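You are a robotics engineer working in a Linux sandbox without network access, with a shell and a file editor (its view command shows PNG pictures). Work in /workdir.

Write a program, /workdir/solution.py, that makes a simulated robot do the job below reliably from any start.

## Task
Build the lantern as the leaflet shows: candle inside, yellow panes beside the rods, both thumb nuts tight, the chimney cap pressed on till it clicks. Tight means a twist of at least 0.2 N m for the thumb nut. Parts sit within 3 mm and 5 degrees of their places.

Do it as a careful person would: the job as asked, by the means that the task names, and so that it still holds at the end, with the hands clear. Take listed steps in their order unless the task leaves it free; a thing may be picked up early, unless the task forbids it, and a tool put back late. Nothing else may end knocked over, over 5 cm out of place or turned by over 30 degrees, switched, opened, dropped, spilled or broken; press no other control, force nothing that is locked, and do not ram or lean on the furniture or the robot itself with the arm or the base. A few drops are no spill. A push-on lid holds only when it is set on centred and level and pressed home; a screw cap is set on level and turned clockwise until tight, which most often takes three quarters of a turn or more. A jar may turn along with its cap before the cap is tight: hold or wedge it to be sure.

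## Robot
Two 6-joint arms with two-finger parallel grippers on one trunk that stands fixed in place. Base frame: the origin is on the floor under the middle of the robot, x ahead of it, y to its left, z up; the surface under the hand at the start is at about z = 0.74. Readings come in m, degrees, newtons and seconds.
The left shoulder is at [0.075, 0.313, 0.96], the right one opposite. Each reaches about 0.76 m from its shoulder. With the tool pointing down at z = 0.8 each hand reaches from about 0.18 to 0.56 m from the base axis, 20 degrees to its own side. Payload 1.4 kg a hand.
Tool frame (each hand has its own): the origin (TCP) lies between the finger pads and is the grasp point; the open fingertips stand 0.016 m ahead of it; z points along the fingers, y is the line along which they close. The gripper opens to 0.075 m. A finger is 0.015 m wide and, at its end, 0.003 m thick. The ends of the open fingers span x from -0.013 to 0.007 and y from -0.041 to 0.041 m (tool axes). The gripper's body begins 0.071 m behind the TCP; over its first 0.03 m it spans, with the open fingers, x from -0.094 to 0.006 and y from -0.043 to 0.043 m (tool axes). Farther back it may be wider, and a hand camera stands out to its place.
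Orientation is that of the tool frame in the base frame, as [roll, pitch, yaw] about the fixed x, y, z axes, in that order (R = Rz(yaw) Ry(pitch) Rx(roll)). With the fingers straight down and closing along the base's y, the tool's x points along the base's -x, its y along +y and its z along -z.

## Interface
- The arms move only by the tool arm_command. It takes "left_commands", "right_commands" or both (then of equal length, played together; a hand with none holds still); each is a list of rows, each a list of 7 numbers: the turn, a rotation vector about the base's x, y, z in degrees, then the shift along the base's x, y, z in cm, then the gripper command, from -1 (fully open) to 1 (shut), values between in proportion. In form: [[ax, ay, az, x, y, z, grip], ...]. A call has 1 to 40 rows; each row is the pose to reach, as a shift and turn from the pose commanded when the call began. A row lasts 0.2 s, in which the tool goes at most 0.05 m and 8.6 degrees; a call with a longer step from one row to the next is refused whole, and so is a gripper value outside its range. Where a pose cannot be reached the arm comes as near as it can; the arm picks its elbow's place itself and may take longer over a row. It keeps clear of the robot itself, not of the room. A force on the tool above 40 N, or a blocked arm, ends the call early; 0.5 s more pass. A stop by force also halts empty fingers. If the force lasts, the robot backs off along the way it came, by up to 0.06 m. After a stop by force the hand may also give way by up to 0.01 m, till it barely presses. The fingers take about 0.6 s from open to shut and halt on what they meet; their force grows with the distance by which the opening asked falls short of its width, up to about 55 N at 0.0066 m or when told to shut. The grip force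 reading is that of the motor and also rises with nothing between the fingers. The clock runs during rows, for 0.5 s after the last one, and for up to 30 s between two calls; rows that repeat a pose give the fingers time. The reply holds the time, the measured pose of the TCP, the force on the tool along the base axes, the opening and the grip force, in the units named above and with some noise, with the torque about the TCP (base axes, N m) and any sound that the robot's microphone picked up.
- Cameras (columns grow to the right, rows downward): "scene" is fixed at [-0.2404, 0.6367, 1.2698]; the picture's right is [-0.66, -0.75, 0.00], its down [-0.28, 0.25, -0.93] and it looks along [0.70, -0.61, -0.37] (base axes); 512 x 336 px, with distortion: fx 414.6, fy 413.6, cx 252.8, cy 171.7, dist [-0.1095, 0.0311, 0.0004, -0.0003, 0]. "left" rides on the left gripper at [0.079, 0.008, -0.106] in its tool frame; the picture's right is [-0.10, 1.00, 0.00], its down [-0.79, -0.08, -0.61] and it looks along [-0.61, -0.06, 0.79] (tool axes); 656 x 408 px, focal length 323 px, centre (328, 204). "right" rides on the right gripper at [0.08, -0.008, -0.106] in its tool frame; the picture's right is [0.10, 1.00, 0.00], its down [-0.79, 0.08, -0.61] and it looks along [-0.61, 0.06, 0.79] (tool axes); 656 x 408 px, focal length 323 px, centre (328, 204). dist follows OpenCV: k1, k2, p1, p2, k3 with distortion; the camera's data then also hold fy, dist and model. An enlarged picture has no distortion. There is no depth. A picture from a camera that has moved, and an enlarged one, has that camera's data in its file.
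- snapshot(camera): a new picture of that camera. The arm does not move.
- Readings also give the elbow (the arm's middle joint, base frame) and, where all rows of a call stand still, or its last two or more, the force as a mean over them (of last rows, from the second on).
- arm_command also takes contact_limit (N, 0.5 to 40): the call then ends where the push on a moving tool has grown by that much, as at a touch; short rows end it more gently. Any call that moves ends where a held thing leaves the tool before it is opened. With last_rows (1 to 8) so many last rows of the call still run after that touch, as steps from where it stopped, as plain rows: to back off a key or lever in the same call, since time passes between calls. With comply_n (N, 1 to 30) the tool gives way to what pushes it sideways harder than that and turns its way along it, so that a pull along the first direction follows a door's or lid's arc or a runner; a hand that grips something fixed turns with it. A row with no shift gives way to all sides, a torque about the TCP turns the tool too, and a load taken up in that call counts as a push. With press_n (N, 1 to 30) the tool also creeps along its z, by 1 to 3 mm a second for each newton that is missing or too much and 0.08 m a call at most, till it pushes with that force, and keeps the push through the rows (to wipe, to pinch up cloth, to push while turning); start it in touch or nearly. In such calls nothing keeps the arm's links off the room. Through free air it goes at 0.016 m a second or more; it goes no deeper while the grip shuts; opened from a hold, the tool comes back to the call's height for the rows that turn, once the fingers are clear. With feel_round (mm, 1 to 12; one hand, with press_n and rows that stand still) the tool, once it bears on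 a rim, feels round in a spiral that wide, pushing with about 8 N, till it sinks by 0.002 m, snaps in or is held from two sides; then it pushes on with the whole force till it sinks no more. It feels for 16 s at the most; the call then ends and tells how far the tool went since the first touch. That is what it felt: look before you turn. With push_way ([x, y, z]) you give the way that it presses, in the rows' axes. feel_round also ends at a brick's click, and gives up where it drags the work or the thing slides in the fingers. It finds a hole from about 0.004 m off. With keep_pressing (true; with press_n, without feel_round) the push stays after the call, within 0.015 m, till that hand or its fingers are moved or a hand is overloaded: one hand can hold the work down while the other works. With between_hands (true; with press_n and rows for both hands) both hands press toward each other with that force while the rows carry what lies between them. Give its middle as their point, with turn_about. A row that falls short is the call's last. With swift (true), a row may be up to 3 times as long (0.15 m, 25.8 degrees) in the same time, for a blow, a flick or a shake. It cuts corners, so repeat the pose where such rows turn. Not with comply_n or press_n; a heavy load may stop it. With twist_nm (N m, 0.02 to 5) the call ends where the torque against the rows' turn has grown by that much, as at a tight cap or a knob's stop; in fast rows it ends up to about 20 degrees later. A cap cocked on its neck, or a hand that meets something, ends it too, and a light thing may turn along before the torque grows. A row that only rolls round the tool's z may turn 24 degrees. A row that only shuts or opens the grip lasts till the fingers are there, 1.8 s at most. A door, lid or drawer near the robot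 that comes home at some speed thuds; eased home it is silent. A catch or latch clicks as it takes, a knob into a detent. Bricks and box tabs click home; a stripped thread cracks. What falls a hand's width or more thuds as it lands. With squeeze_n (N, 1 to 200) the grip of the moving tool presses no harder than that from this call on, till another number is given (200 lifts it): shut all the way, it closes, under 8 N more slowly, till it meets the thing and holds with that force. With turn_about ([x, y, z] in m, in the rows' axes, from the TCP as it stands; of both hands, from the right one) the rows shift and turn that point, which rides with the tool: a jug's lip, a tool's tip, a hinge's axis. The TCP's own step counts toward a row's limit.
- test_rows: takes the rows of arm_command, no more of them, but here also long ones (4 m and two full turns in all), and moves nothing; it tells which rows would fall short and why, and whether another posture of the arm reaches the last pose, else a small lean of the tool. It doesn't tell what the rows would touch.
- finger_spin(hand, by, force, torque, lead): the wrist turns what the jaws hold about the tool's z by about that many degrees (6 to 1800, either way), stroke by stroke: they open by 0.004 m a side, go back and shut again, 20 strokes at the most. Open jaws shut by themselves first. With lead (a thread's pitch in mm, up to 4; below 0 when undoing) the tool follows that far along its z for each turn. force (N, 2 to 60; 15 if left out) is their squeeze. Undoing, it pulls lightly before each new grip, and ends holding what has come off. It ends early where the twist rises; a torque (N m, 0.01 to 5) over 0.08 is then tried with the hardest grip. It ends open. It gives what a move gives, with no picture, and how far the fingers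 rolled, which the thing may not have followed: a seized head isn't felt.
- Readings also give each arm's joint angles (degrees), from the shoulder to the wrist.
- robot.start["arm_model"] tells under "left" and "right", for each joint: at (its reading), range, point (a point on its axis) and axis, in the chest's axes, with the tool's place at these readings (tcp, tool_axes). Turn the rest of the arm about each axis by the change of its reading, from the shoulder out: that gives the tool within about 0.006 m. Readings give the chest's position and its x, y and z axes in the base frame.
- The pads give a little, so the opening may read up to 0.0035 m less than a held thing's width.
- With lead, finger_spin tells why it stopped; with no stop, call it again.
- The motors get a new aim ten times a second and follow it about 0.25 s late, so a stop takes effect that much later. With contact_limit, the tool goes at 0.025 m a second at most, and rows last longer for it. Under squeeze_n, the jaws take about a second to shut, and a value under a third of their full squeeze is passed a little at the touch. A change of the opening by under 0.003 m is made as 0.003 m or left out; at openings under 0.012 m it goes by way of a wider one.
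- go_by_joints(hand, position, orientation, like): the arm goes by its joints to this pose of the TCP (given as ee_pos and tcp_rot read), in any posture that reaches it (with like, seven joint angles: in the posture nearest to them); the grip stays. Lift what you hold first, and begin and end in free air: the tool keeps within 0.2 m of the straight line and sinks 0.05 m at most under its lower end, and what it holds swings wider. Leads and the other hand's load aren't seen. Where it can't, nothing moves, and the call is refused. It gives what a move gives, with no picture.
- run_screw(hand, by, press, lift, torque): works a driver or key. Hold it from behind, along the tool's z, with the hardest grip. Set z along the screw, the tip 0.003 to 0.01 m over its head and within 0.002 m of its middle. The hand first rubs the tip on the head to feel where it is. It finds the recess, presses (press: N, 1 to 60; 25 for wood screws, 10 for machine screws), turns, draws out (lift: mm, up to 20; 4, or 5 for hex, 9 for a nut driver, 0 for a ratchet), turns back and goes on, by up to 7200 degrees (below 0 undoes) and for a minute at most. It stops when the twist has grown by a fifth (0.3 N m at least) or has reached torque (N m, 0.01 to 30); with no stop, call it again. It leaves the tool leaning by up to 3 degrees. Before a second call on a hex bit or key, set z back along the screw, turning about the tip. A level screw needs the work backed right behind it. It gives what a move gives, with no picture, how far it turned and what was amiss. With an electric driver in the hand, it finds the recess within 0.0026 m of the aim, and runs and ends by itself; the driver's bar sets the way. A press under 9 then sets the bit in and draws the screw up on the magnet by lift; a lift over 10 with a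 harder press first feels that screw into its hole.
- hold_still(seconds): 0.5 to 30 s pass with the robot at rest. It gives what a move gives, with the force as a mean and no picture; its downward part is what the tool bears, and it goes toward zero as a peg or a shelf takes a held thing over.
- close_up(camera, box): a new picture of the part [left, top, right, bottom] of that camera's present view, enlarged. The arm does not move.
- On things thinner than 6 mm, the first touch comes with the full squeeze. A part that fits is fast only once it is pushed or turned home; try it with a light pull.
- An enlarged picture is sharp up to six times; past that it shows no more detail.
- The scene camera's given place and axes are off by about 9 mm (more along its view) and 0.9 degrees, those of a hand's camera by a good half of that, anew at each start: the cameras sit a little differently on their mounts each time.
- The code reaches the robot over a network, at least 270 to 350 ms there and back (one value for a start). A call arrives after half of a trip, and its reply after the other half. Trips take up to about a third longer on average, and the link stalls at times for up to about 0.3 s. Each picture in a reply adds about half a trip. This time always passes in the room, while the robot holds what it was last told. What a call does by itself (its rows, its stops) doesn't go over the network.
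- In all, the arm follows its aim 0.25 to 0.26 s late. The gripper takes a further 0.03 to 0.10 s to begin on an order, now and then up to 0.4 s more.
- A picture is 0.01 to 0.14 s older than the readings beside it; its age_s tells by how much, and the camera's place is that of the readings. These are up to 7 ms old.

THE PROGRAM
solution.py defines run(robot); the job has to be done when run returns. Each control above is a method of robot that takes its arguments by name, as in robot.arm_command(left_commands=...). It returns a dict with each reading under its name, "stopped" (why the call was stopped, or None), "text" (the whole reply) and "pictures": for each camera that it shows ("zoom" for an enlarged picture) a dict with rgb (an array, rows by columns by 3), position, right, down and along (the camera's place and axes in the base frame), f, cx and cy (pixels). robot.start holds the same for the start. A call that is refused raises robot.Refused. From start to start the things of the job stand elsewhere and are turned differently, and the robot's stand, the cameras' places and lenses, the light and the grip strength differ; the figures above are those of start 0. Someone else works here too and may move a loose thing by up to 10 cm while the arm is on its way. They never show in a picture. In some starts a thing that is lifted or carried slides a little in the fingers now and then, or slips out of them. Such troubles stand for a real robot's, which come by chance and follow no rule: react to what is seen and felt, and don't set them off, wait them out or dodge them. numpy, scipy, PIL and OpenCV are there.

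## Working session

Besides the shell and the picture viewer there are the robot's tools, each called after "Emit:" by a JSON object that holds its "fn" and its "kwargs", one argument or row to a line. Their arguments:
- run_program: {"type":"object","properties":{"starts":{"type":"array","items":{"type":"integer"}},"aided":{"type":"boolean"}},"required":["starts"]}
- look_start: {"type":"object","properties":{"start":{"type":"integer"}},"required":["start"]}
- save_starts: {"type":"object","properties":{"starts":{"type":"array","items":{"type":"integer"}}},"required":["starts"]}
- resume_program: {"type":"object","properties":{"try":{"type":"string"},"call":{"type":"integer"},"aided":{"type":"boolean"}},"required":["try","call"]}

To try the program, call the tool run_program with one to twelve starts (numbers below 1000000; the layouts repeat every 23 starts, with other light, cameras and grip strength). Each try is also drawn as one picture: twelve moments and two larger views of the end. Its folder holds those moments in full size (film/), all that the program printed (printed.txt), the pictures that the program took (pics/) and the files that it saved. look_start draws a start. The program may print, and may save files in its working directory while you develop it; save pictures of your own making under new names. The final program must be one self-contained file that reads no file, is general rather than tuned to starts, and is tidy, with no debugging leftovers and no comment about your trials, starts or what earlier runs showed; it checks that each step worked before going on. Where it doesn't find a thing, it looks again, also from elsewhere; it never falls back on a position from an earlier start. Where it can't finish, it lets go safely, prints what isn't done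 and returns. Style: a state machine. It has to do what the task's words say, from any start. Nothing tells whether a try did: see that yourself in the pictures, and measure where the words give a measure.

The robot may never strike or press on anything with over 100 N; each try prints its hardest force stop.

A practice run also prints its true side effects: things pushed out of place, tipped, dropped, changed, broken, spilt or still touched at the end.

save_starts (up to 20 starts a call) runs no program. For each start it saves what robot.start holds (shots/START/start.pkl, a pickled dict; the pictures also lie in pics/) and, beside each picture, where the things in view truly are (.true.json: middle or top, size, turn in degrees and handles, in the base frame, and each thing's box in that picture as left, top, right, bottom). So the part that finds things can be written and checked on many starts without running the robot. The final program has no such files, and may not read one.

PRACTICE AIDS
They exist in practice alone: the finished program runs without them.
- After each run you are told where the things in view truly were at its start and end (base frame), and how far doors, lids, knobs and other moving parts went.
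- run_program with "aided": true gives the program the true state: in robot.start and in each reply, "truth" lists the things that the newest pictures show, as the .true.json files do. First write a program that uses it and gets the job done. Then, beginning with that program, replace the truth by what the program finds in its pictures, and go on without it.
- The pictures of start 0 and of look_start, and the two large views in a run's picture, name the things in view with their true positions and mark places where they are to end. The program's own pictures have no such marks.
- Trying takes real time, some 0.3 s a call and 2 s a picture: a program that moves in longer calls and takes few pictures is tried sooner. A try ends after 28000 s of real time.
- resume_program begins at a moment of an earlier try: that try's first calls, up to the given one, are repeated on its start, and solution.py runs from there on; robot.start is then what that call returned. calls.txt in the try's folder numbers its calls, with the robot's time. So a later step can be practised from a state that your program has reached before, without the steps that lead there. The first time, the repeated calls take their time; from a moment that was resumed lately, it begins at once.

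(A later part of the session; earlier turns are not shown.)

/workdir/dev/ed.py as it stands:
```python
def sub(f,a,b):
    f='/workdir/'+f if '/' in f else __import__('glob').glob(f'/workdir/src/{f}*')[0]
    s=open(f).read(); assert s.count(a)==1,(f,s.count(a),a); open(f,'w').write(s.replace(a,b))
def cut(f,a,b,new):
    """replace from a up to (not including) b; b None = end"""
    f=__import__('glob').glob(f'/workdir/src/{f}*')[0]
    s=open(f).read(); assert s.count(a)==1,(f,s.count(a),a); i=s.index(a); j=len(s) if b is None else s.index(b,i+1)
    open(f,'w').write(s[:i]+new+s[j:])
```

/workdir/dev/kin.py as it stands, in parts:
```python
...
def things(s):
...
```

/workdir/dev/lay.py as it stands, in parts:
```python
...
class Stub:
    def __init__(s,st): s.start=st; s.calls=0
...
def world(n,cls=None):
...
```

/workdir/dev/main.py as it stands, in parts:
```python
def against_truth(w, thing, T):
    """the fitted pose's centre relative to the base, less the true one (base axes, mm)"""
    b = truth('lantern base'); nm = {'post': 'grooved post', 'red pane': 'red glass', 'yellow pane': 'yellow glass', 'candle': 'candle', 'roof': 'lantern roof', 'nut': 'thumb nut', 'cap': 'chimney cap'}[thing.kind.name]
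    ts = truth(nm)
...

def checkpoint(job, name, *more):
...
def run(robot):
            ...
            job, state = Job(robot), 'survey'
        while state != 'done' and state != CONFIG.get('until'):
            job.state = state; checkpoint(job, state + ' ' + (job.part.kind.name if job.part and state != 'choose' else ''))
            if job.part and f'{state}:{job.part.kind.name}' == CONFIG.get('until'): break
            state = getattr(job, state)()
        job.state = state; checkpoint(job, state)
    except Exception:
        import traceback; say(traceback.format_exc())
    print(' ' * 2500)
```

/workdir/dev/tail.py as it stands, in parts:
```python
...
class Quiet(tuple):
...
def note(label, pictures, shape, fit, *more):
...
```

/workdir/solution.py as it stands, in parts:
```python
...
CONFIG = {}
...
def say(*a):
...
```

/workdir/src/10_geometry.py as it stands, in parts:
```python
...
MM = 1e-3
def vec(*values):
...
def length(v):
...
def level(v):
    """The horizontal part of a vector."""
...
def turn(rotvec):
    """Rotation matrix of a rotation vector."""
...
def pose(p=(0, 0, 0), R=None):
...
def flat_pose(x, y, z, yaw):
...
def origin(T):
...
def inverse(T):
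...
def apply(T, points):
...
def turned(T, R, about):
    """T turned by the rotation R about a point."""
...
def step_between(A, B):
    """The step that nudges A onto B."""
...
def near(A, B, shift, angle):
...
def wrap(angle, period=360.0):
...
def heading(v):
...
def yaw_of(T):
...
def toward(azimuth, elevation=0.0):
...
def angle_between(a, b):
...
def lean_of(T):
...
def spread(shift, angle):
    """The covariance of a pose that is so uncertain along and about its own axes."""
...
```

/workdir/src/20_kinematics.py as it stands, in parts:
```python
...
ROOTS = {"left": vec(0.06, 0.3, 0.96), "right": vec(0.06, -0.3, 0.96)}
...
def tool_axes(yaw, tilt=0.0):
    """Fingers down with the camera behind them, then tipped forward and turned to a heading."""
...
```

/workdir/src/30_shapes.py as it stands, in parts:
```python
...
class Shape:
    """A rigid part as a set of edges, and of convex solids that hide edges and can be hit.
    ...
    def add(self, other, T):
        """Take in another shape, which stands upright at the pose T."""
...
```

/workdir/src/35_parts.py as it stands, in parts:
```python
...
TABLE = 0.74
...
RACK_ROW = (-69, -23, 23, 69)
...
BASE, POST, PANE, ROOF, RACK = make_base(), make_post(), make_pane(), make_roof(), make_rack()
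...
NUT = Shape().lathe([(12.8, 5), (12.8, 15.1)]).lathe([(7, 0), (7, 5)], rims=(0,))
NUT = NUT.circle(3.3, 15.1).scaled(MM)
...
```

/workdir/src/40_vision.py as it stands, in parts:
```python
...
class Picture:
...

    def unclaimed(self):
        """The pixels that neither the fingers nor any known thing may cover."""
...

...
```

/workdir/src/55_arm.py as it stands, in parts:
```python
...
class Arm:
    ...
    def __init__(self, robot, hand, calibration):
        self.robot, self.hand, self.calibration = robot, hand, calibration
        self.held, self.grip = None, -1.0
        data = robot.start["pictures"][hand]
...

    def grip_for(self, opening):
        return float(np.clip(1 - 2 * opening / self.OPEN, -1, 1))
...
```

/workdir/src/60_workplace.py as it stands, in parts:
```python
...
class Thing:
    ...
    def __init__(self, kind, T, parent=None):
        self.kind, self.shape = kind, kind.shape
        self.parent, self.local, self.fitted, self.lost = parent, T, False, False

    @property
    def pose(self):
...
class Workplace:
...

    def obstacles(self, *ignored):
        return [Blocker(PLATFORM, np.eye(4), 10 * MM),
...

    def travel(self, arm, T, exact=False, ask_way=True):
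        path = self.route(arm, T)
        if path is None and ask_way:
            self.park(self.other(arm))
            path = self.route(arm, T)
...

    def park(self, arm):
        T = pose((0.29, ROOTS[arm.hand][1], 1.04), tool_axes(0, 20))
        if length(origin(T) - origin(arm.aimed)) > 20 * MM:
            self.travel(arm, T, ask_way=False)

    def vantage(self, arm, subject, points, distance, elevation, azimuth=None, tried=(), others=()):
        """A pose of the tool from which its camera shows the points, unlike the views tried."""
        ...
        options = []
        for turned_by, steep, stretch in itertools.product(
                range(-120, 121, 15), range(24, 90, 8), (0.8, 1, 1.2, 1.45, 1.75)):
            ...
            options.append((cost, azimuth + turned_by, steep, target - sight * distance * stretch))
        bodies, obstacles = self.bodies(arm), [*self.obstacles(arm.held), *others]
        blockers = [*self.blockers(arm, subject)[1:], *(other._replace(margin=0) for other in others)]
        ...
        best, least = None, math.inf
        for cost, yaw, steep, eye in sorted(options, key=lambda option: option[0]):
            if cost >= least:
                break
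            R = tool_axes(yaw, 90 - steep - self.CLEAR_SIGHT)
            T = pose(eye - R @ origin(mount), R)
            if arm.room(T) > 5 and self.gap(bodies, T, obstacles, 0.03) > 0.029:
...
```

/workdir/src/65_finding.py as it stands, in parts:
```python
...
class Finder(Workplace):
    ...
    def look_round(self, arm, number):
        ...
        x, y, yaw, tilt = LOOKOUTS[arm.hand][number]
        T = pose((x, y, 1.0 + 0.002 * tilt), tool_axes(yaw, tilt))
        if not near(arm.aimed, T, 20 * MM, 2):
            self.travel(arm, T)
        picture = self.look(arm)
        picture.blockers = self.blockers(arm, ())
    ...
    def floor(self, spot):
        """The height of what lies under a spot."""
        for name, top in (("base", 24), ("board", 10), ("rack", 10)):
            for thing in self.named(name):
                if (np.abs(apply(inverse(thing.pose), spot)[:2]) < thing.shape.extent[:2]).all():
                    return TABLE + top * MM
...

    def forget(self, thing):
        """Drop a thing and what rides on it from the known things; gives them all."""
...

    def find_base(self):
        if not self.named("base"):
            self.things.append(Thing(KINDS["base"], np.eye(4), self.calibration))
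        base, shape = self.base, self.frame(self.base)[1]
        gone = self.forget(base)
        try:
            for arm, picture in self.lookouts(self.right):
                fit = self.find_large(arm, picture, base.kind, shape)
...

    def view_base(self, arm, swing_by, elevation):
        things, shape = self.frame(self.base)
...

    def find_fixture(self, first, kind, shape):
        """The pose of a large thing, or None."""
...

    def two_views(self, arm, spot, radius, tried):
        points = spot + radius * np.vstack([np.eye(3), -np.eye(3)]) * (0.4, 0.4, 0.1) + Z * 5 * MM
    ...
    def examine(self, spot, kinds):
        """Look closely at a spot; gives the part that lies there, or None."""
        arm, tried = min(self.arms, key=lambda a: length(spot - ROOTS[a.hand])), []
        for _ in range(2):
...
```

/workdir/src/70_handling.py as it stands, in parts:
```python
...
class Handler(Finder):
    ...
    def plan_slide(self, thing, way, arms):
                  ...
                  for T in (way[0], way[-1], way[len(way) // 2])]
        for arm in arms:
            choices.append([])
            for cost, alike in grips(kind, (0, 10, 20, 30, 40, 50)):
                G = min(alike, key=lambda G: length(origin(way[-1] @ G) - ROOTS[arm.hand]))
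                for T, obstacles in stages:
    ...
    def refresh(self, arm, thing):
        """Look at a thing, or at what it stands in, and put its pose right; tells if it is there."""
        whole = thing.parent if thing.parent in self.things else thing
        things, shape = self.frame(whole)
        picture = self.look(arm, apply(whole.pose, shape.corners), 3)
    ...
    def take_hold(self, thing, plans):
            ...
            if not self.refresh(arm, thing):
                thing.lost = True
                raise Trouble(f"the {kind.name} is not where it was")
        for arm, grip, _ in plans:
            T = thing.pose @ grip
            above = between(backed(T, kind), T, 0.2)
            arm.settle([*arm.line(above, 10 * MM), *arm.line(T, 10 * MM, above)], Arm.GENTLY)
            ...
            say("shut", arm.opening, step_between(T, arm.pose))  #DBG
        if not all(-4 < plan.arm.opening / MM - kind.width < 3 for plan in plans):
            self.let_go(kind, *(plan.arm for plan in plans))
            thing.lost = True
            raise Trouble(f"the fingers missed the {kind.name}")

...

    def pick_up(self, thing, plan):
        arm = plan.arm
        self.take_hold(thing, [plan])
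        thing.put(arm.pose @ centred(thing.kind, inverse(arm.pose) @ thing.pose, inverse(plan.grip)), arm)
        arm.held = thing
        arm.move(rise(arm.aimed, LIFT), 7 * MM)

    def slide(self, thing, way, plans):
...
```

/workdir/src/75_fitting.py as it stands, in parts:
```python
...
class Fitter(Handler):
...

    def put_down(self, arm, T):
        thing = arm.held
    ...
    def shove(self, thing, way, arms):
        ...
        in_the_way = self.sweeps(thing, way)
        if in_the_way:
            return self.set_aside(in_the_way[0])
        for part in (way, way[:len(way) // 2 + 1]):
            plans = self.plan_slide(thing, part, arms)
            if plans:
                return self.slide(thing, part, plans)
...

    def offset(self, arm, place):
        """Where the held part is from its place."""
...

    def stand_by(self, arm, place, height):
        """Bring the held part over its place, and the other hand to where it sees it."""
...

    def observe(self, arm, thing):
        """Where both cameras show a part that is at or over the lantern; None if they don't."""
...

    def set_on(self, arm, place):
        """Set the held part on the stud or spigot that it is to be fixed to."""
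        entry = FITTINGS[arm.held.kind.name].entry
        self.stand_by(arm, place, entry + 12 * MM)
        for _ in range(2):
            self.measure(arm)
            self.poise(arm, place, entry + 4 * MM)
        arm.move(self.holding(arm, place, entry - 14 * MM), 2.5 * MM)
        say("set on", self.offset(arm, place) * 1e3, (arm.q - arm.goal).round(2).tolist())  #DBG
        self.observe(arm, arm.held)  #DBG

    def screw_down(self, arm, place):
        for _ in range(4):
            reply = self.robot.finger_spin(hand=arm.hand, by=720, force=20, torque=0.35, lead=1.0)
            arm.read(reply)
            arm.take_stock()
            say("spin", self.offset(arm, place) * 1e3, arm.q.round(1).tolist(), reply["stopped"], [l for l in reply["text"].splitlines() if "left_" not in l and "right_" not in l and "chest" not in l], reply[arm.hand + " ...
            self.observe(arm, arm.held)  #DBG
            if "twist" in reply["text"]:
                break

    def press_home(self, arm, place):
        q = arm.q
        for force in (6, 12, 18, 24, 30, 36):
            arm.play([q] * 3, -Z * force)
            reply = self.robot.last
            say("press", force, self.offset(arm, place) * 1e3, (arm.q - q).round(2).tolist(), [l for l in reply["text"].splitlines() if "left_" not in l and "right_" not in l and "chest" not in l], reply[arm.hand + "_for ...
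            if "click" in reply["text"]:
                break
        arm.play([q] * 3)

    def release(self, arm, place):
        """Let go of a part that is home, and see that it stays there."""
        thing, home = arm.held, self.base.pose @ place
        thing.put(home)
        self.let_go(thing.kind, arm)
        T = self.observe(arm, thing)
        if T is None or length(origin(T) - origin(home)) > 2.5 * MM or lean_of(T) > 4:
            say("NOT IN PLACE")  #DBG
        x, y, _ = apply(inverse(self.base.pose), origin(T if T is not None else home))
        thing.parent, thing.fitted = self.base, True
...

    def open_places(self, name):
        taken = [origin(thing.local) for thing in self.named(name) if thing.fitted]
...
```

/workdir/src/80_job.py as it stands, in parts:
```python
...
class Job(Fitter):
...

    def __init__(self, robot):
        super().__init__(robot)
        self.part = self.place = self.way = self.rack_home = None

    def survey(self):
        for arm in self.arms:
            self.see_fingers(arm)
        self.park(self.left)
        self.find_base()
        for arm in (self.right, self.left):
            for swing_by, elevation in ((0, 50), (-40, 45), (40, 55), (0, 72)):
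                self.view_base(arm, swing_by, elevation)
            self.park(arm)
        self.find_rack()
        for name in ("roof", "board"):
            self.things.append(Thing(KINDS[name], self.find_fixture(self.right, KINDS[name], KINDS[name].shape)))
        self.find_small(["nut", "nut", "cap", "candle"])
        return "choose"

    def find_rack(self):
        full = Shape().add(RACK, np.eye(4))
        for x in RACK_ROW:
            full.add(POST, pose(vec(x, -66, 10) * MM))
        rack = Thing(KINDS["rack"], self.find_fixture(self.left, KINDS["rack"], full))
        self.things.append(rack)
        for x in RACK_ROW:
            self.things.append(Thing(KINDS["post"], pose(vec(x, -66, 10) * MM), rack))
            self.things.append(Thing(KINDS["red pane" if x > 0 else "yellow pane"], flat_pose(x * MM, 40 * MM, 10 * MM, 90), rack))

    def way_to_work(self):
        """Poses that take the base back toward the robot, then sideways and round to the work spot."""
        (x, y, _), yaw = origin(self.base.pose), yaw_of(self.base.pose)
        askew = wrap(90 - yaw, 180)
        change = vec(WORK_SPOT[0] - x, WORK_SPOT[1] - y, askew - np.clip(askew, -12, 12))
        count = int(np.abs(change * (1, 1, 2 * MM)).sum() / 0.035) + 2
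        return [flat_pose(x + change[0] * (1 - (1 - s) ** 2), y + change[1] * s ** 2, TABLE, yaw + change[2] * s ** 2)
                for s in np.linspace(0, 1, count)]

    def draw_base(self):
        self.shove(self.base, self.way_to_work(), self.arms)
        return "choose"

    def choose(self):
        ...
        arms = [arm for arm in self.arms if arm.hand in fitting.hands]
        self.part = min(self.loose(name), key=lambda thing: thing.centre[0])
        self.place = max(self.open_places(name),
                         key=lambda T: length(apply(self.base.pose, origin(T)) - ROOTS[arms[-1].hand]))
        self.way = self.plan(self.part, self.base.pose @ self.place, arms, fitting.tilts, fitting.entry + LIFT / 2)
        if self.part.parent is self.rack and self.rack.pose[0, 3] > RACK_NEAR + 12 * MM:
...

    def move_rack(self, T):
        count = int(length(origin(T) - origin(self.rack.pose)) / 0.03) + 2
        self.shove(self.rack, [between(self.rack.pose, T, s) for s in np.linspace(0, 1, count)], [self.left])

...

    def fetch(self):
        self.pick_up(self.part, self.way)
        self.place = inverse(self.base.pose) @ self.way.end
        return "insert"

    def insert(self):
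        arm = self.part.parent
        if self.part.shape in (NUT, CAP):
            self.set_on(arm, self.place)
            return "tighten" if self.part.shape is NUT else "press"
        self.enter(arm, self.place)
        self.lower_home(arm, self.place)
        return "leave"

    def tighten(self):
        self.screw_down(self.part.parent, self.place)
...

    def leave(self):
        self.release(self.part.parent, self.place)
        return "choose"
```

View /workdir/runs/023_start0/film.png

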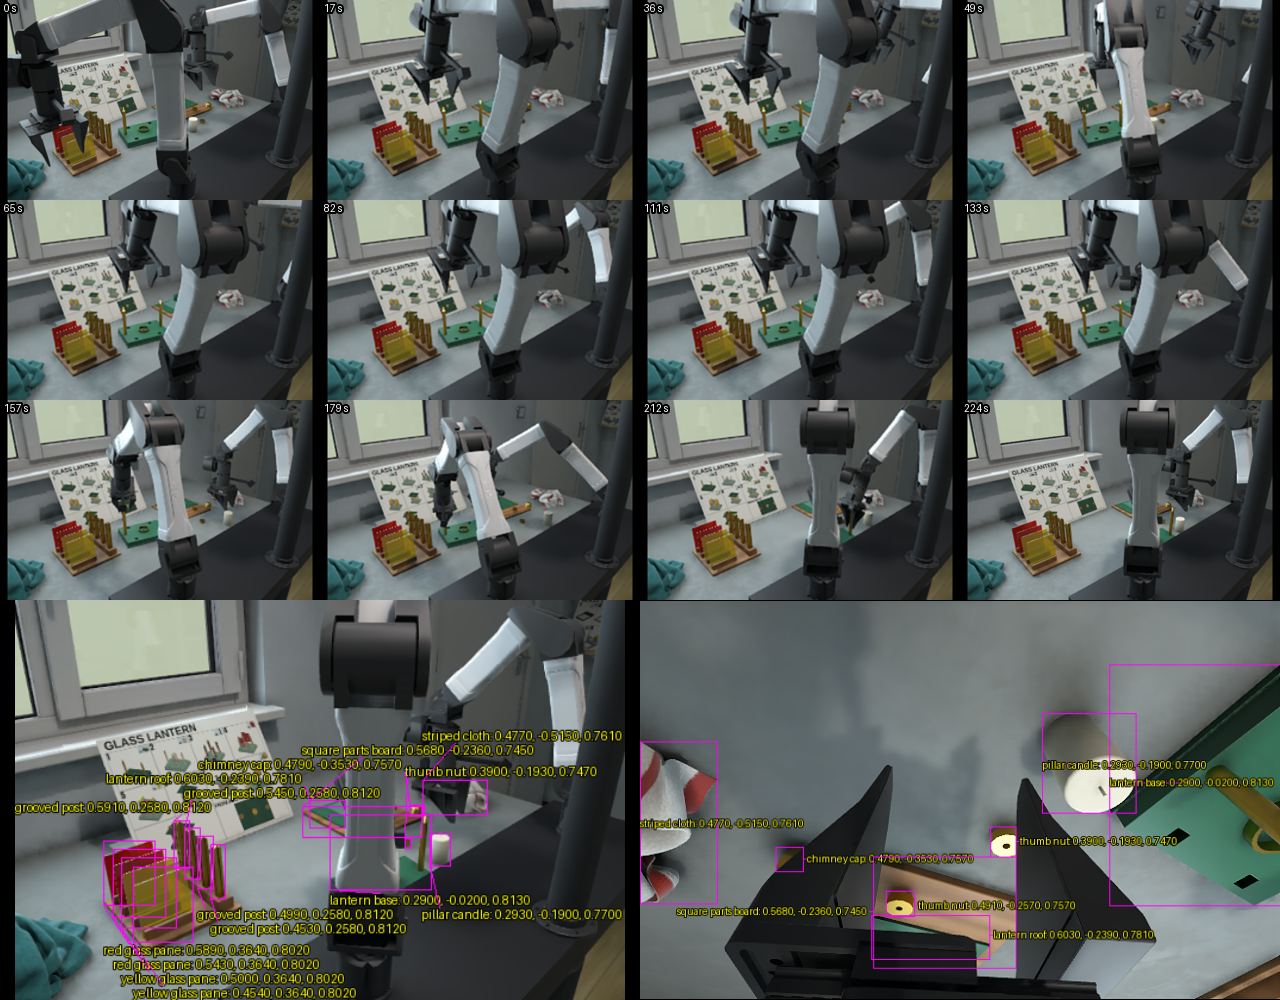

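```bash
cd /workdir; cd dev && cat > e1.py <<'E'
from ed import *
# vantage with roll
cut('60','        for turned_by, steep, stretch in itertools.product(','        bodies, obstacles = self.bodies(arm), [*self.obstacles(arm.held), *others]','''        for turned_by, steep, stretch, roll in itertools.product(
                range(-120, 121, 15), range(22, 90, 8), (0.8, 1, 1.2, 1.45, 1.75), range(-70, 71, 35)):
            sight = toward(azimuth + turned_by, -steep)
            cost = np.square([turned_by / 35, (steep - elevation) / 16, math.log(stretch) / 0.3, roll / 45]).sum()
            cost += sum(8 * math.exp((sight @ old - 1) / 0.06) for old in tried)
            options.append((cost, sight, roll, target - sight * distance * stretch))
''')
sub('60','''        for cost, yaw, steep, eye in sorted(options''','''        for cost, sight, roll, eye in sorted(options''')
sub('60','''            R = tool_axes(yaw, 90 - steep - self.CLEAR_SIGHT)
''','''            R = turn(sight * roll) @ tool_axes(heading(sight), angle_between(sight, -Z) - self.CLEAR_SIGHT)
''')
sub('60','''    def travel(self, arm, T, exact=False, ask_way=True):
''','''    def travel(self, arm, T, exact=False, ask_way=True):
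        if not exact and near(arm.aimed, T, 5 * MM, 2):
            return
''')
cut('60','    def park(self, arm):','    def vantage','''    def park(self, arm):
        self.travel(arm, pose((0.29, ROOTS[arm.hand][1], 1.04), tool_axes(0, 20)), ask_way=False)

''')
sub('65','''        T = pose((x, y, 1.0 + 0.002 * tilt), tool_axes(yaw, tilt))
        if not near(arm.aimed, T, 20 * MM, 2):
            self.travel(arm, T)
''','''        self.travel(arm, pose((x, y, 1.0 + 0.002 * tilt), tool_axes(yaw, tilt)))
''')
cut('75','    def stand_by(self','    def observe(','''    def engaged(self, thing, place):
        """Whether a part has gone into its place, if not yet all the way."""
        offset, entry = self.offset(thing, place), FITTINGS[thing.kind.name].entry
        return length(level(offset)) < 4 * MM and offset[2] < entry - 3.5 * MM and lean_of(thing.pose) < 4

    def watching(self, arm, T):
        """A pose from which the other hand sees the held part from the side, the tool being at T."""
        thing, watcher = arm.held, self.other(arm)
        points = apply(T @ thing.local, thing.shape.skin)
        points = points[points[:, 2] < points[:, 2].min() + 30 * MM]
        handy = heading(self.base.centre - ROOTS[watcher.hand])
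        azimuth = handy + np.clip(wrap(heading(T[:3, 1]) - handy, 180), -30, 30)
        return self.vantage(watcher, [thing], points, 0.27, 36, azimuth, others=[Blocker(arm.shape, T, 15 * MM)])

    def stand_by(self, arm, place):
        """Bring the held part over its place, and the other hand to where it sees it."""
        watcher, thing = self.other(arm), arm.held
        if self.engaged(thing, place):
            return self.travel(watcher, self.watching(arm, arm.pose), ask_way=False)
        T = self.holding(arm, place, FITTINGS[thing.kind.name].entry + 14 * MM)
        view = self.watching(arm, T)
        self.travel(watcher, view)
        self.travel(arm, T)
        self.travel(watcher, view, ask_way=False)

''')
cut('75','    def offset(self','    def engaged(','''    def offset(self, thing, place):
        """Where a part is from its place."""
        return origin(thing.pose) - origin(self.base.pose @ place)

''')
cut('75','    def observe(self','    def set_on(','''    def observe(self, arm, thing, doubts):
        """Where both cameras show a part that is at or over the lantern; None if they don't."""
        viewers, pictures, T = (self.other(arm), arm), [], thing.pose
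        points = np.vstack([apply(T, thing.shape.corners), apply(self.base.pose, BASE.corners)])
        for viewer in viewers:
            pictures.append(self.look(viewer, points, 2.5))
            self.anchor(viewer, pictures[-1])
        if min(picture.slack for picture in pictures) > 1 * MM:
            self.base.lost = True
            raise Trouble("the base is not where it was")
        for viewer, picture in zip(viewers, pictures):
            picture.blockers = self.blockers(viewer, [thing])
        T, fits = thing.pose, []
        for doubt in doubts:
            starts = [locate(picture, thing.shape, T, doubt, 0.8).pose for picture in pictures]
            fits.append(fit_edges(pictures, thing.shape, T, doubt, starts, (6, 4, 3)))
            if fits[-1].share > 0.8:
                break
        fit = max(fits, key=lambda fit: fit.share)
        note(f"observe {thing.kind.name}", pictures, thing.shape, fit, step_between(T, fit.pose), against_truth(self, thing, fit.pose), Quiet((T, doubts)))  #DBG
        return fit.pose if fit.share > 0.62 else None

    def measure(self, arm):
        """Find how the held part truly lies in the fingers, between which it may have slid."""
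        thing = arm.held
        rates = frame_rates(arm.pose, thing.pose)
        sliding = rates @ spread(vec(2, 0, 2) * MM, vec(0, 2, 0)) @ rates.T
        T = self.observe(arm, thing, [spread(1.5 * MM, 1) + sliding * much for much in (1, 16)])
        if T is None:
            raise Trouble(f"the {thing.kind.name} is not seen in the fingers")
        thing.put(T, arm)

    def poise(self, arm, place):
        """Bring the held part to rest exactly over its place."""
        thing = arm.held
        height = FITTINGS[thing.kind.name].entry + 4.5 * MM
        short = height - self.offset(thing, place)[2]
        if short > 2 * MM:
            arm.move(rise(arm.pose, short + 3 * MM), 5 * MM)
        for _ in range(3):
            arm.settle(arm.line(self.holding(arm, place, height), 6 * MM), Arm.GENTLY)
            say("poised", self.offset(thing, place) * 1e3 - Z * height * 1e3)  #DBG
            if length(level(self.offset(thing, place))) < 0.7 * MM:
                break

    def seat(self, arm, place):
        """Lower the held part into its place, looking again after each move."""
        thing, entry = arm.held, FITTINGS[arm.held.kind.name].entry
        for _ in range(10):
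            self.measure(arm)
            if not self.engaged(thing, place):
                self.poise(arm, place)
                arm.move(self.holding(arm, place, entry - 10 * MM), 2.5 * MM)
            elif self.offset(thing, place)[2] > 1.5 * MM:
                arm.move(self.holding(arm, place, -5 * MM), 6 * MM)
            else:
                return
            say("lowered", self.offset(thing, place) * 1e3, (arm.q - arm.goal).round(2).tolist())  #DBG
        raise Trouble(f"the {thing.kind.name} does not go home")

''')
cut('75','    def set_on(','    def open_places','''    def set_on(self, arm, place):
        """Set the held part on the stud or spigot that it is to be fixed to."""
        entry = FITTINGS[arm.held.kind.name].entry
        for _ in range(2):
            self.measure(arm)
            self.poise(arm, place)
        arm.move(self.holding(arm, place, entry - 14 * MM), 2.5 * MM)
        say("set on", self.offset(arm.held, place) * 1e3, (arm.q - arm.goal).round(2).tolist())  #DBG
        self.measure(arm)

    def screw_down(self, arm, place):
        for _ in range(4):
            reply = self.robot.finger_spin(hand=arm.hand, by=720, force=20, torque=0.35, lead=1.0)
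            arm.read(reply)
            arm.take_stock()
            say("spin", self.offset(arm.held, place) * 1e3, arm.q.round(1).tolist(), reply["stopped"], [l for l in reply["text"].splitlines() if "left_" not in l and "right_" not in l and "chest" not in l], reply[arm.hand + "_moment"])  #DBG
            self.measure(arm)
            if self.offset(arm.held, place)[2] < 0.7 * MM:
                break

    def press_home(self, arm, place):
        q = arm.q
        for force in (6, 12, 18, 24, 30, 36):
            arm.play([q] * 3, -Z * force)
            reply = self.robot.last
            say("press", force, self.offset(arm.held, place) * 1e3, (arm.q - q).round(2).tolist(), [l for l in reply["text"].splitlines() if "left_" not in l and "right_" not in l and "chest" not in l], reply[arm.hand + "_force"])  #DBG
            if "click" in reply["text"]:
                break
        arm.play([q] * 3)

    def settled(self, thing, T, place):
        """Take a part that is seen at T as fitted, if that is its place; tells if it is."""
        thing.put(T)
        thing.fitted = self.engaged(thing, place) and length(self.offset(thing, place)) < 2.5 * MM
        if thing.fitted:
            x, y, _ = apply(inverse(self.base.pose), origin(T))
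            exact = flat_pose(x, y, place[2, 3], yaw_of(T) - yaw_of(self.base.pose))
            thing.parent, thing.local = self.base, exact if thing.shape is ROOF else place
        return thing.fitted

    def release(self, arm, place):
        """Let go of a part that is home, and see that it stays there."""
        thing, home = arm.held, self.base.pose @ place
        thing.put(home)
        self.let_go(thing.kind, arm)
        T = self.observe(arm, thing, [spread(1.5 * MM, 1), spread(8 * MM, 5)])
        thing.lost = T is None
        if T is None or not self.settled(thing, T, place):
            raise Trouble(f"the {thing.kind.name} did not stay in its place")

''')
# handling
sub('55','''    def grip_for(self''','''    def grips(self, kind):
        """Whether the fingers are shut on something as thick as this kind of thing."""
        return self.grip > 0.99 and max(kind.width - 4, kind.width / 2) < self.opening / MM < kind.width + 3

    def grip_for(self''')
sub('70','''        if not all(-4 < plan.arm.opening / MM - kind.width < 3 for plan in plans):
            self.let_go(kind, *(plan.arm for plan in plans))
            thing.lost = True
''','''        if not all(plan.arm.grips(kind) for plan in plans):
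            thing.lost = self.whole(thing).lost = True
''')
sub('70','''                thing.lost = True
                raise Trouble(f"the {kind.name} is not where it was")''','''                self.whole(thing).lost = True
                raise Trouble(f"the {kind.name} is not where it was")''')
sub('70','''        whole = thing.parent if thing.parent in self.things else thing
''','''        whole = self.whole(thing)
''')
sub('70','''            T = thing.pose @ grip
            above =''','''            T, arm.busy_with = thing.pose @ grip, kind
            above =''')
sub('70','''        for arm in arms:
            arm.move(backed(arm.aimed, kind), 8 * MM)
''','''        for arm in arms:
            arm.busy_with = None
            arm.move(backed(arm.aimed, kind), 8 * MM)
''')
sub('70','''    def pick_up(self, thing, plan):
        arm = plan.arm
''','''    def pick_up(self, thing, plan, lift=LIFT):
        arm = plan.arm
''')
sub('70','''        arm.move(rise(arm.aimed, LIFT), 7 * MM)
''','''        arm.move(rise(arm.aimed, lift), 7 * MM)
        if not arm.grips(thing.kind):
            raise Trouble(f"the {thing.kind.name} slipped out of the fingers")
''')
sub('55','self.held, self.grip = None, -1.0','self.held, self.busy_with, self.grip = None, None, -1.0')
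sub('60','''    def obstacles(self''','''    def whole(self, thing):
        """What a thing stands in, or else the thing itself."""
        return thing.parent if thing.parent in self.things else thing

    def obstacles(self''')
sub('60','''        self.parent, self.local, self.fitted, self.lost = parent, T, False, False
''','''        self.parent, self.local, self.fitted, self.lost = parent, T, False, False
        self.slot = None
''')
sub('75','''        if in_the_way:
            return self.set_aside(in_the_way[0])
''','''        if in_the_way:
            if in_the_way[0].kind.name not in FITTINGS:
                raise Trouble(f"the {in_the_way[0].kind.name} is in the way")
            return self.set_aside(in_the_way[0])
''')
# finding
cut('65','    def find_base(self):','    def view_base(','''    def find_base(self):
        base, shape = self.base, self.frame(self.base)[1]
        seen = self.find_fixture(self.right, base.kind, shape, base)
        before = yaw_of(base.pose)
        self.calibration.place_base(flat_pose(*seen[:2, 3], TABLE, before + wrap(yaw_of(seen) - before, 180)), 15 * MM, 4)

''')
cut('65','    def find_fixture(','    def two_views(','''    def find_fixture(self, first, kind, shape, stale=None):
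        """The pose of a large thing; stale is that thing, if it was known to be somewhere else."""
        for arm, picture in self.lookouts(first):
            picture.blockers = self.blockers(arm, self.group(stale) if stale else ())
            fit = self.find_large(arm, picture, kind, shape)
            if fit and fit.share > 0.75:
                spot = picture.at_height(picture.pixels(origin(fit.pose)), TABLE)
                return fit.pose if kind.shape is ROOF else flat_pose(*spot, yaw_of(fit.pose))
        raise Trouble(f"the {kind.name} is nowhere to be seen")

    def seen_at(self, kind, T):
        """Where two views show a part that is thought to be near the pose T; None if they don't."""
        shape, spot = kind.shape, apply(T, kind.shape.middle)
        arm = self.nearest_arm(spot)
        pictures = self.two_views(arm, spot, shape.radius + 15 * MM, [])
        doubt = self.doubt(arm, T, 4 * MM, 2)
        starts = [locate(picture, shape, T, doubt, 0.8).pose for picture in pictures]
        fit = fit_edges(pictures, shape, T, doubt, starts, (6, 4, 3))
        coloured = max(picture.coloured(shape, fit.pose, kind.colours, picture.clear > 0) for picture in pictures)
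        note(f"seen_at {kind.name}", pictures, shape, fit, step_between(T, fit.pose), coloured)  #DBG
        return fit.pose if fit.share > 0.72 and fit.count > 25 and coloured > 0.2 else None

    def nearest_arm(self, spot):
        return min(self.arms, key=lambda arm: length(spot - ROOTS[arm.hand]) + bool(arm.held))

''')
sub('65','arm, tried = min(self.arms, key=lambda a: length(spot - ROOTS[a.hand])), []','arm, tried = self.nearest_arm(spot), []')
sub('65','''        for name, top in (("base", 24), ("board", 10), ("rack", 10)):
            for thing in self.named(name):
                if (np''','''        for name, top in (("base", 24), ("board", 10), ("rack", 10)):
            for thing in self.named(name):
                if not thing.lost and (np''')
cut('65','    def forget(','    def find_base(','')
cut('80','    def __init__(self','    def way_to_work','''    def __init__(self, robot):
        super().__init__(robot)
        self.part = self.place = self.way = self.rack_home = None
        self.things.append(Thing(KINDS["base"], np.eye(4), self.calibration))
        self.surveyed, self.idle = False, 0

    def survey(self):
        """Learn how the arms and cameras truly sit, by looking at the fingers and at the base."""
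        for arm in self.arms:
            self.see_fingers(arm)
        self.park(self.left)
        self.find_base()
        for arm in (self.right, self.left):
            seen = [self.view_base(arm, *view) for view in ((0, 50), (-40, 45), (40, 55), (0, 72))]
            self.park(arm)
            if sum(seen) < 3:
                raise Trouble("the base is not seen well")
        self.surveyed, self.base.lost = True, False
        return "find"

    def find(self):
        """Look for all that has not been found yet, or has been lost."""
        if self.base.lost:
            self.find_base()
            self.base.lost = not all([self.view_base(arm, 0, 50) for arm in self.arms if not arm.held])
            return "find"
        if not self.named("rack"):
            self.stock_rack()
        if self.rack.lost:
            self.rack.put(self.find_fixture(self.left, self.rack.kind, self.frame(self.rack)[1], self.rack))
            self.rack.lost = False
        for thing in [thing for thing in self.things if thing.lost]:
            self.trace(thing)
        for name in ("roof", "board"):
            if not self.named(name):
                self.things.append(Thing(KINDS[name], self.find_fixture(self.right, KINDS[name], KINDS[name].shape)))
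        missing = [name for name, fitting in FITTINGS.items() for _ in fitting.places[len(self.named(name)):]]
        if missing:
            self.find_small(missing)
        return "insert" if self.part and self.part.parent in self.arms else "choose"

    def trace(self, thing):
        """See if a lost part is in its place on the base or back in the rack; else forget it."""
        self.things.remove(thing)
        thing.lost, name = False, thing.kind.name
        for place in self.open_places(name):
            if length(level(self.offset(thing, place))) < 25 * MM:
                T = self.seen_at(thing.kind, self.base.pose @ place)
                if T is not None:
                    self.settled(thing, T, place)
                    thing.fitted &= thing.shape not in (NUT, CAP)
                    return self.things.append(thing)
        if thing.slot is not None and self.seen_at(thing.kind, self.rack.pose @ thing.slot) is not None:
            thing.parent, thing.local = self.rack, thing.slot
            self.things.append(thing)

    def stock_rack(self):
        """Find the rack, and tell its panes apart by their colour."""
        posts = [pose(vec(x, -66, 10) * MM) for x in RACK_ROW]
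        panes = [flat_pose(x * MM, 40 * MM, 10 * MM, 90) for x in RACK_ROW]
        full = Shape().add(RACK, np.eye(4))
        for slot in posts:
            full.add(POST, slot)
        rack = Thing(KINDS["rack"], self.find_fixture(self.left, KINDS["rack"], full))
        picture = self.look(self.left)
        strip = [(x * MM, 0, z * MM) for x in range(-35, 36, 5) for z in (85, 90, 95)]
        panes.sort(key=lambda slot: picture.redness(apply(rack.pose @ slot, strip)))
        say("redness", [round(picture.redness(apply(rack.pose @ slot, strip)), 2) for slot in panes], [slot[0, 3] for slot in panes])  #DBG
        self.things.append(rack)
        for name, slot in zip(["post"] * 4 + ["yellow pane"] * 2 + ["red pane"] * 2, posts + panes):
            self.things.append(Thing(KINDS[name], slot, rack))
            self.things[-1].slot = slot

    def recover(self):
        """After trouble, let go of all but a part that is on its way to the lantern."""
        for arm in self.arms:
            if arm.busy_with:
                arm.play([arm.goal] * 2)
            thing = arm.held
            if thing and arm.grips(thing.kind):
                if thing is not self.part or self.way is None:
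                    self.put_away(arm)
            elif arm.busy_with:
                if thing:
                    thing.put(thing.pose)
                    thing.lost = True
                self.let_go(arm.busy_with, arm)
        return "find" if self.surveyed else "survey"

''')
sub('40','''    def unclaimed(self):''','''    def redness(self, points):
        colours = sample(self.rgb, self.pixels(points)[None])[0] + 6.0
        return float(np.median(np.log(colours[:, 0] / colours[:, 1])))

    def unclaimed(self):''')
sub('75','''    def put_down(self''','''    def put_away(self, arm):
        """Set the held part down on a spare place, in whatever grip it is."""
        thing = arm.held
        for T, spin in itertools.product(self.spare_places(thing), range(0, 360, 30)):
            T = turned(T, turn(Z * spin), apply(T, thing.shape.middle))
            if self.strain(arm, thing.kind, T @ inverse(thing.local), arm.opening, self.obstacles(thing)) < 9:
                return self.put_down(arm, T)
        raise Trouble(f"no room to put the {thing.kind.name} down")

    def put_down(self''')
cut('80','        self.part = min(self.loose','        self.way = self.plan','''        self.part, self.place = min(itertools.product(self.loose(name), self.open_places(name)), key=lambda pair: (
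            not self.engaged(*pair), pair[0].centre[0], -length(apply(self.base.pose, origin(pair[1])) - ROOTS[arms[-1].hand])))
''')
cut('80','    def fetch(self):','    def tighten(','''    def fetch(self):
        self.place = inverse(self.base.pose) @ self.way.end
        self.pick_up(self.part, self.way, 0 if self.engaged(self.part, self.place) else LIFT)
        return "insert"

    def insert(self):
        arm = self.part.parent
        self.stand_by(arm, self.place)
        if self.part.shape in (NUT, CAP):
            self.set_on(arm, self.place)
            return "tighten" if self.part.shape is NUT else "press"
        self.seat(arm, self.place)
        return "leave"

''')
sub('80','''        self.release(self.part.parent, self.place)
''','''        self.release(self.part.parent, self.place)
        self.idle = 0
''')
sub('80','''    def draw_base(self):
''','''    def draw_base(self):
        self.way = None
''')
sub('80','''    def move_rack(self, T):
''','''    def move_rack(self, T):
        self.way = None
''')
cut('dev/main.py' and '80','    def leave(self):',None,'''    def leave(self):
        self.release(self.part.parent, self.place)
        self.idle = 0
        return "choose"
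''')
s=open('/workdir/dev/main.py').read()
i=s.index("        while state != 'done'"); j=s.index("        job.state = state; checkpoint(job, state)\n    except")
s=s[:i]+'''        while state != 'done' and state != CONFIG.get('until'):
            job.state = state; checkpoint(job, state + ' ' + (job.part.kind.name if job.part and state in ('fetch', 'regrip') else ''))
            if job.part and f'{state}:{job.part.kind.name}' == CONFIG.get('until'): break
            job.idle += 1
            if job.idle > 30: break
            try: state = getattr(job, state)()
            except Trouble as e:
                say('TROUBLE', state, e); state = 'recover'; job.idle += 2
'''+s[j:]
open('/workdir/dev/main.py','w').write(s)
E
python3 e1.py && cat > f4.py <<'E'
from lay import *
for n in map(int,sys.argv[1:]):
    w=world(n,Job); t0=time.time(); w.things.pop(0)
    w.calibration.place_base(w.way_to_work()[-1]); out=[]
    for name in ['candle']+['post']*4+['red pane']*2+['yellow pane']*2+['roof','nut','nut','cap']:
        if name=='red pane': w.rack.put(flat_pose(RACK_NEAR,w.rack.pose[1,3],TABLE,yaw_of(w.rack.pose)))
        f=FITTINGS[name]; arms=[a for a in w.arms if a.hand in f.hands]
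        place=max(w.open_places(name), key=lambda T: length(apply(w.base.pose, origin(T)) - ROOTS[arms[-1].hand]))
        thing=sorted(w.loose(name), key=lambda thing: thing.centre[0])[0]
        p=w.plan(thing,w.base.pose@place,arms,f.tilts,f.entry+LIFT/2)
        if p:
            arm=p.arm; arm.q=arm.goal=arm.joints(rise(thing.pose@p.grip,LIFT)); arm.opening=thing.kind.width*MM
            thing.parent,thing.local,arm.held=arm,inverse(p.grip),thing; pl=inverse(w.base.pose)@p.end
            T=w.holding(arm,pl,f.entry+.014); t1=time.time()
            try:
                V=w.watching(arm,T); o=w.other(arm); eye=origin(V@w.calibration.mount(o.hand)); s=origin(T@thing.local)-eye
                o.q=o.goal=o.joints(V); r=w.route(arm,T)
                print(n,name,arm.hand,f"own {heading(-T[:3,0]):.0f} view az {heading(s):.0f} el {90-angle_between(s,-Z):.0f} d {length(s):.2f} q",o.q.round(0),'route',r and len(r),f"{time.time()-t1:.1f}s")
            except Trouble as e: print(n,name,e)
            arm.held=None
            for a in w.arms: a.q=a.goal=a.joints(pose((0.29, ROOTS[a.hand][1], 1.04), tool_axes(0, 20)))
        thing.parent,thing.local,thing.fitted=w.base,place,True
E
python3 f4.py 2 6
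```

```text
2 candle right own 18 view az -72 el 31 d 0.33 q [-19. -10. 134.  38. -42. -17.] route 13 0.9s
2 post left own -12 view az 78 el 31 d 0.33 q [  1. -14. 135.  50.  39.  74.] route 14 0.2s
2 post left own -12 view az 93 el 31 d 0.33 q [ 18.   7. 116.  46.  39.  71.] route 12 0.2s
2 post left own -102 view az 81 el 31 d 0.33 q [ -0.  -9. 135.  63.  44.  56.] route None 1.9s
2 post left own -102 view az 66 el 39 d 0.33 q [ 37. -17. 136.  35.  28.  -7.] route 21 1.0s
2 red pane left own -102 view az 7 el 31 d 0.33 q [ 78.  -8. 105.  68. -37. -67.] route None 0.9s
2 red pane left own -102 view az 81 el 31 d 0.33 q [ 11. -13. 113.  77.  45.  40.] route None 1.7s
2 yellow pane left own -12 view az 79 el 32 d 0.27 q [ -2.  13. 107.  79.  54.  29.] route 26 0.7s
2 yellow pane left own -12 view az 79 el 31 d 0.33 q [ 30. -19. 116.  54.  29.  40.] route 24 0.3s
2 roof right own 78 view az -25 el 31 d 0.33 q [-84. -14. 107.  64.  33.  53.] route 26 0.8s
2 nut right own -42 view az -70 el 23 d 0.33 q [  9.  -9. 115.  80. -52. -54.] route 20 1.1s
2 nut right own 48 view az -27 el 39 d 0.33 q [-82.   8.  79.  73.  25.  50.] route 21 3.5s
2 cap right own -42 view az -70 el 24 d 0.33 q [-12. -19. 112.  66. -50. -21.] route None 1.8s
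6 candle right own 42 view az -93 el 23 d 0.33 q [-14.  -5. 134.  41. -48. -74.] route 24 1.9s
6 post left own -78 view az 6 el 39 d 0.40 q [ 76. -13. 117.  64. -29. -67.] route 13 0.4s
6 post left own -78 view az 81 el 31 d 0.33 q [ -5.  -2. 129.  67.  43.  63.] route 24 1.2s
6 post left own -78 view az 21 el 39 d 0.40 q [ 80.  -7. 112.  56. -26. -55.] route 18 0.4s
6 post left own -78 view az 81 el 39 d 0.33 q [ 29.  -9. 128.  48.  36.  18.] route None 1.6s
6 red pane left own -78 view az 22 el 31 d 0.33 q [ 72. -18. 115.  56. -29. -44.] route 13 0.1s
6 red pane left own -78 view az 52 el 39 d 0.28 q [103. -20. 132.  54. -46.  14.] route None 1.0s
6 yellow pane left own 12 view az 82 el 32 d 0.33 q [  4. -17. 113.  75.  39.  74.] route 31 0.4s
6 yellow pane left own 12 view az 97 el 31 d 0.33 q [ 24.  -6. 104.  68.  38.  67.] route 29 0.4s
6 roof right own 112 view az -40 el 39 d 0.33 q [-68. -16. 102.  64.  13.  24.] route 27 0.7s
6 nut right own -18 view az -70 el 24 d 0.27 q [ -3. -18. 126.  62. -52. -34.] route 26 2.0s
6 nut right own 42 view az -3 el 39 d 0.33 q [-80.   6.  86.  67.  30. 101.] route 16 2.6s
6 cap right own -33 view az -70 el 31 d 0.33 q [-19. -13. 100.  73. -41. -14.] route 28 1.3s
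```

```bash
cd /workdir/dev && python3 - <<'E'
s=open('f4.py').read()
s=s.replace("o.q=o.goal=o.joints(V); r=w.route(arm,T)","r0=w.route(arm,T); o.q=o.goal=o.joints(V); r=w.route(arm,T); q0=arm.q; arm.q=arm.goal=arm.joints(T); o.q=o.goal=o.joints(pose((0.29, ROOTS[o.hand][1], 1.04), tool_axes(0, 20))); r2=w.route(o,V); o.q=o.goal=o.joints(V); g=w.gap(w.bodies(arm),T,[w.other_hand(arm)],0.05)")
s=s.replace("'route',r and len(r),","'routes',r0 and len(r0),r and len(r),r2 and len(r2),f'gap {g*1e3:.0f}',")
open('f4.py','w').write(s)
E
python3 f4.py 2 6 | grep None
```

```text
2 post left own -102 view az 81 el 31 d 0.33 q [ -0.  -9. 135.  63.  44.  56.] routes 25 None 8 gap 21 2.3s
2 red pane left own -102 view az 7 el 31 d 0.33 q [ 78.  -8. 105.  68. -37. -67.] routes None None None gap 29 1.3s
2 red pane left own -102 view az 81 el 31 d 0.33 q [ 11. -13. 113.  77.  45.  40.] routes None None 8 gap 14 2.5s
2 cap right own -42 view az -70 el 24 d 0.33 q [-12. -19. 112.  66. -50. -21.] routes None None 9 gap 16 3.3s
6 post left own -78 view az 6 el 39 d 0.40 q [ 76. -13. 117.  64. -29. -67.] routes 13 13 None gap 38 1.1s
6 post left own -78 view az 81 el 39 d 0.33 q [ 29.  -9. 128.  48.  36.  18.] routes 30 None 8 gap 15 3.2s
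6 red pane left own -78 view az 22 el 31 d 0.33 q [ 72. -18. 115.  56. -29. -44.] routes 13 13 None gap 30 0.4s
6 red pane left own -78 view az 52 el 39 d 0.28 q [103. -20. 132.  54. -46.  14.] routes None None None gap 18 2.3s
6 yellow pane left own 12 view az 82 el 32 d 0.33 q [  4. -17. 113.  75.  39.  74.] routes 31 31 None gap 18 1.1s
```

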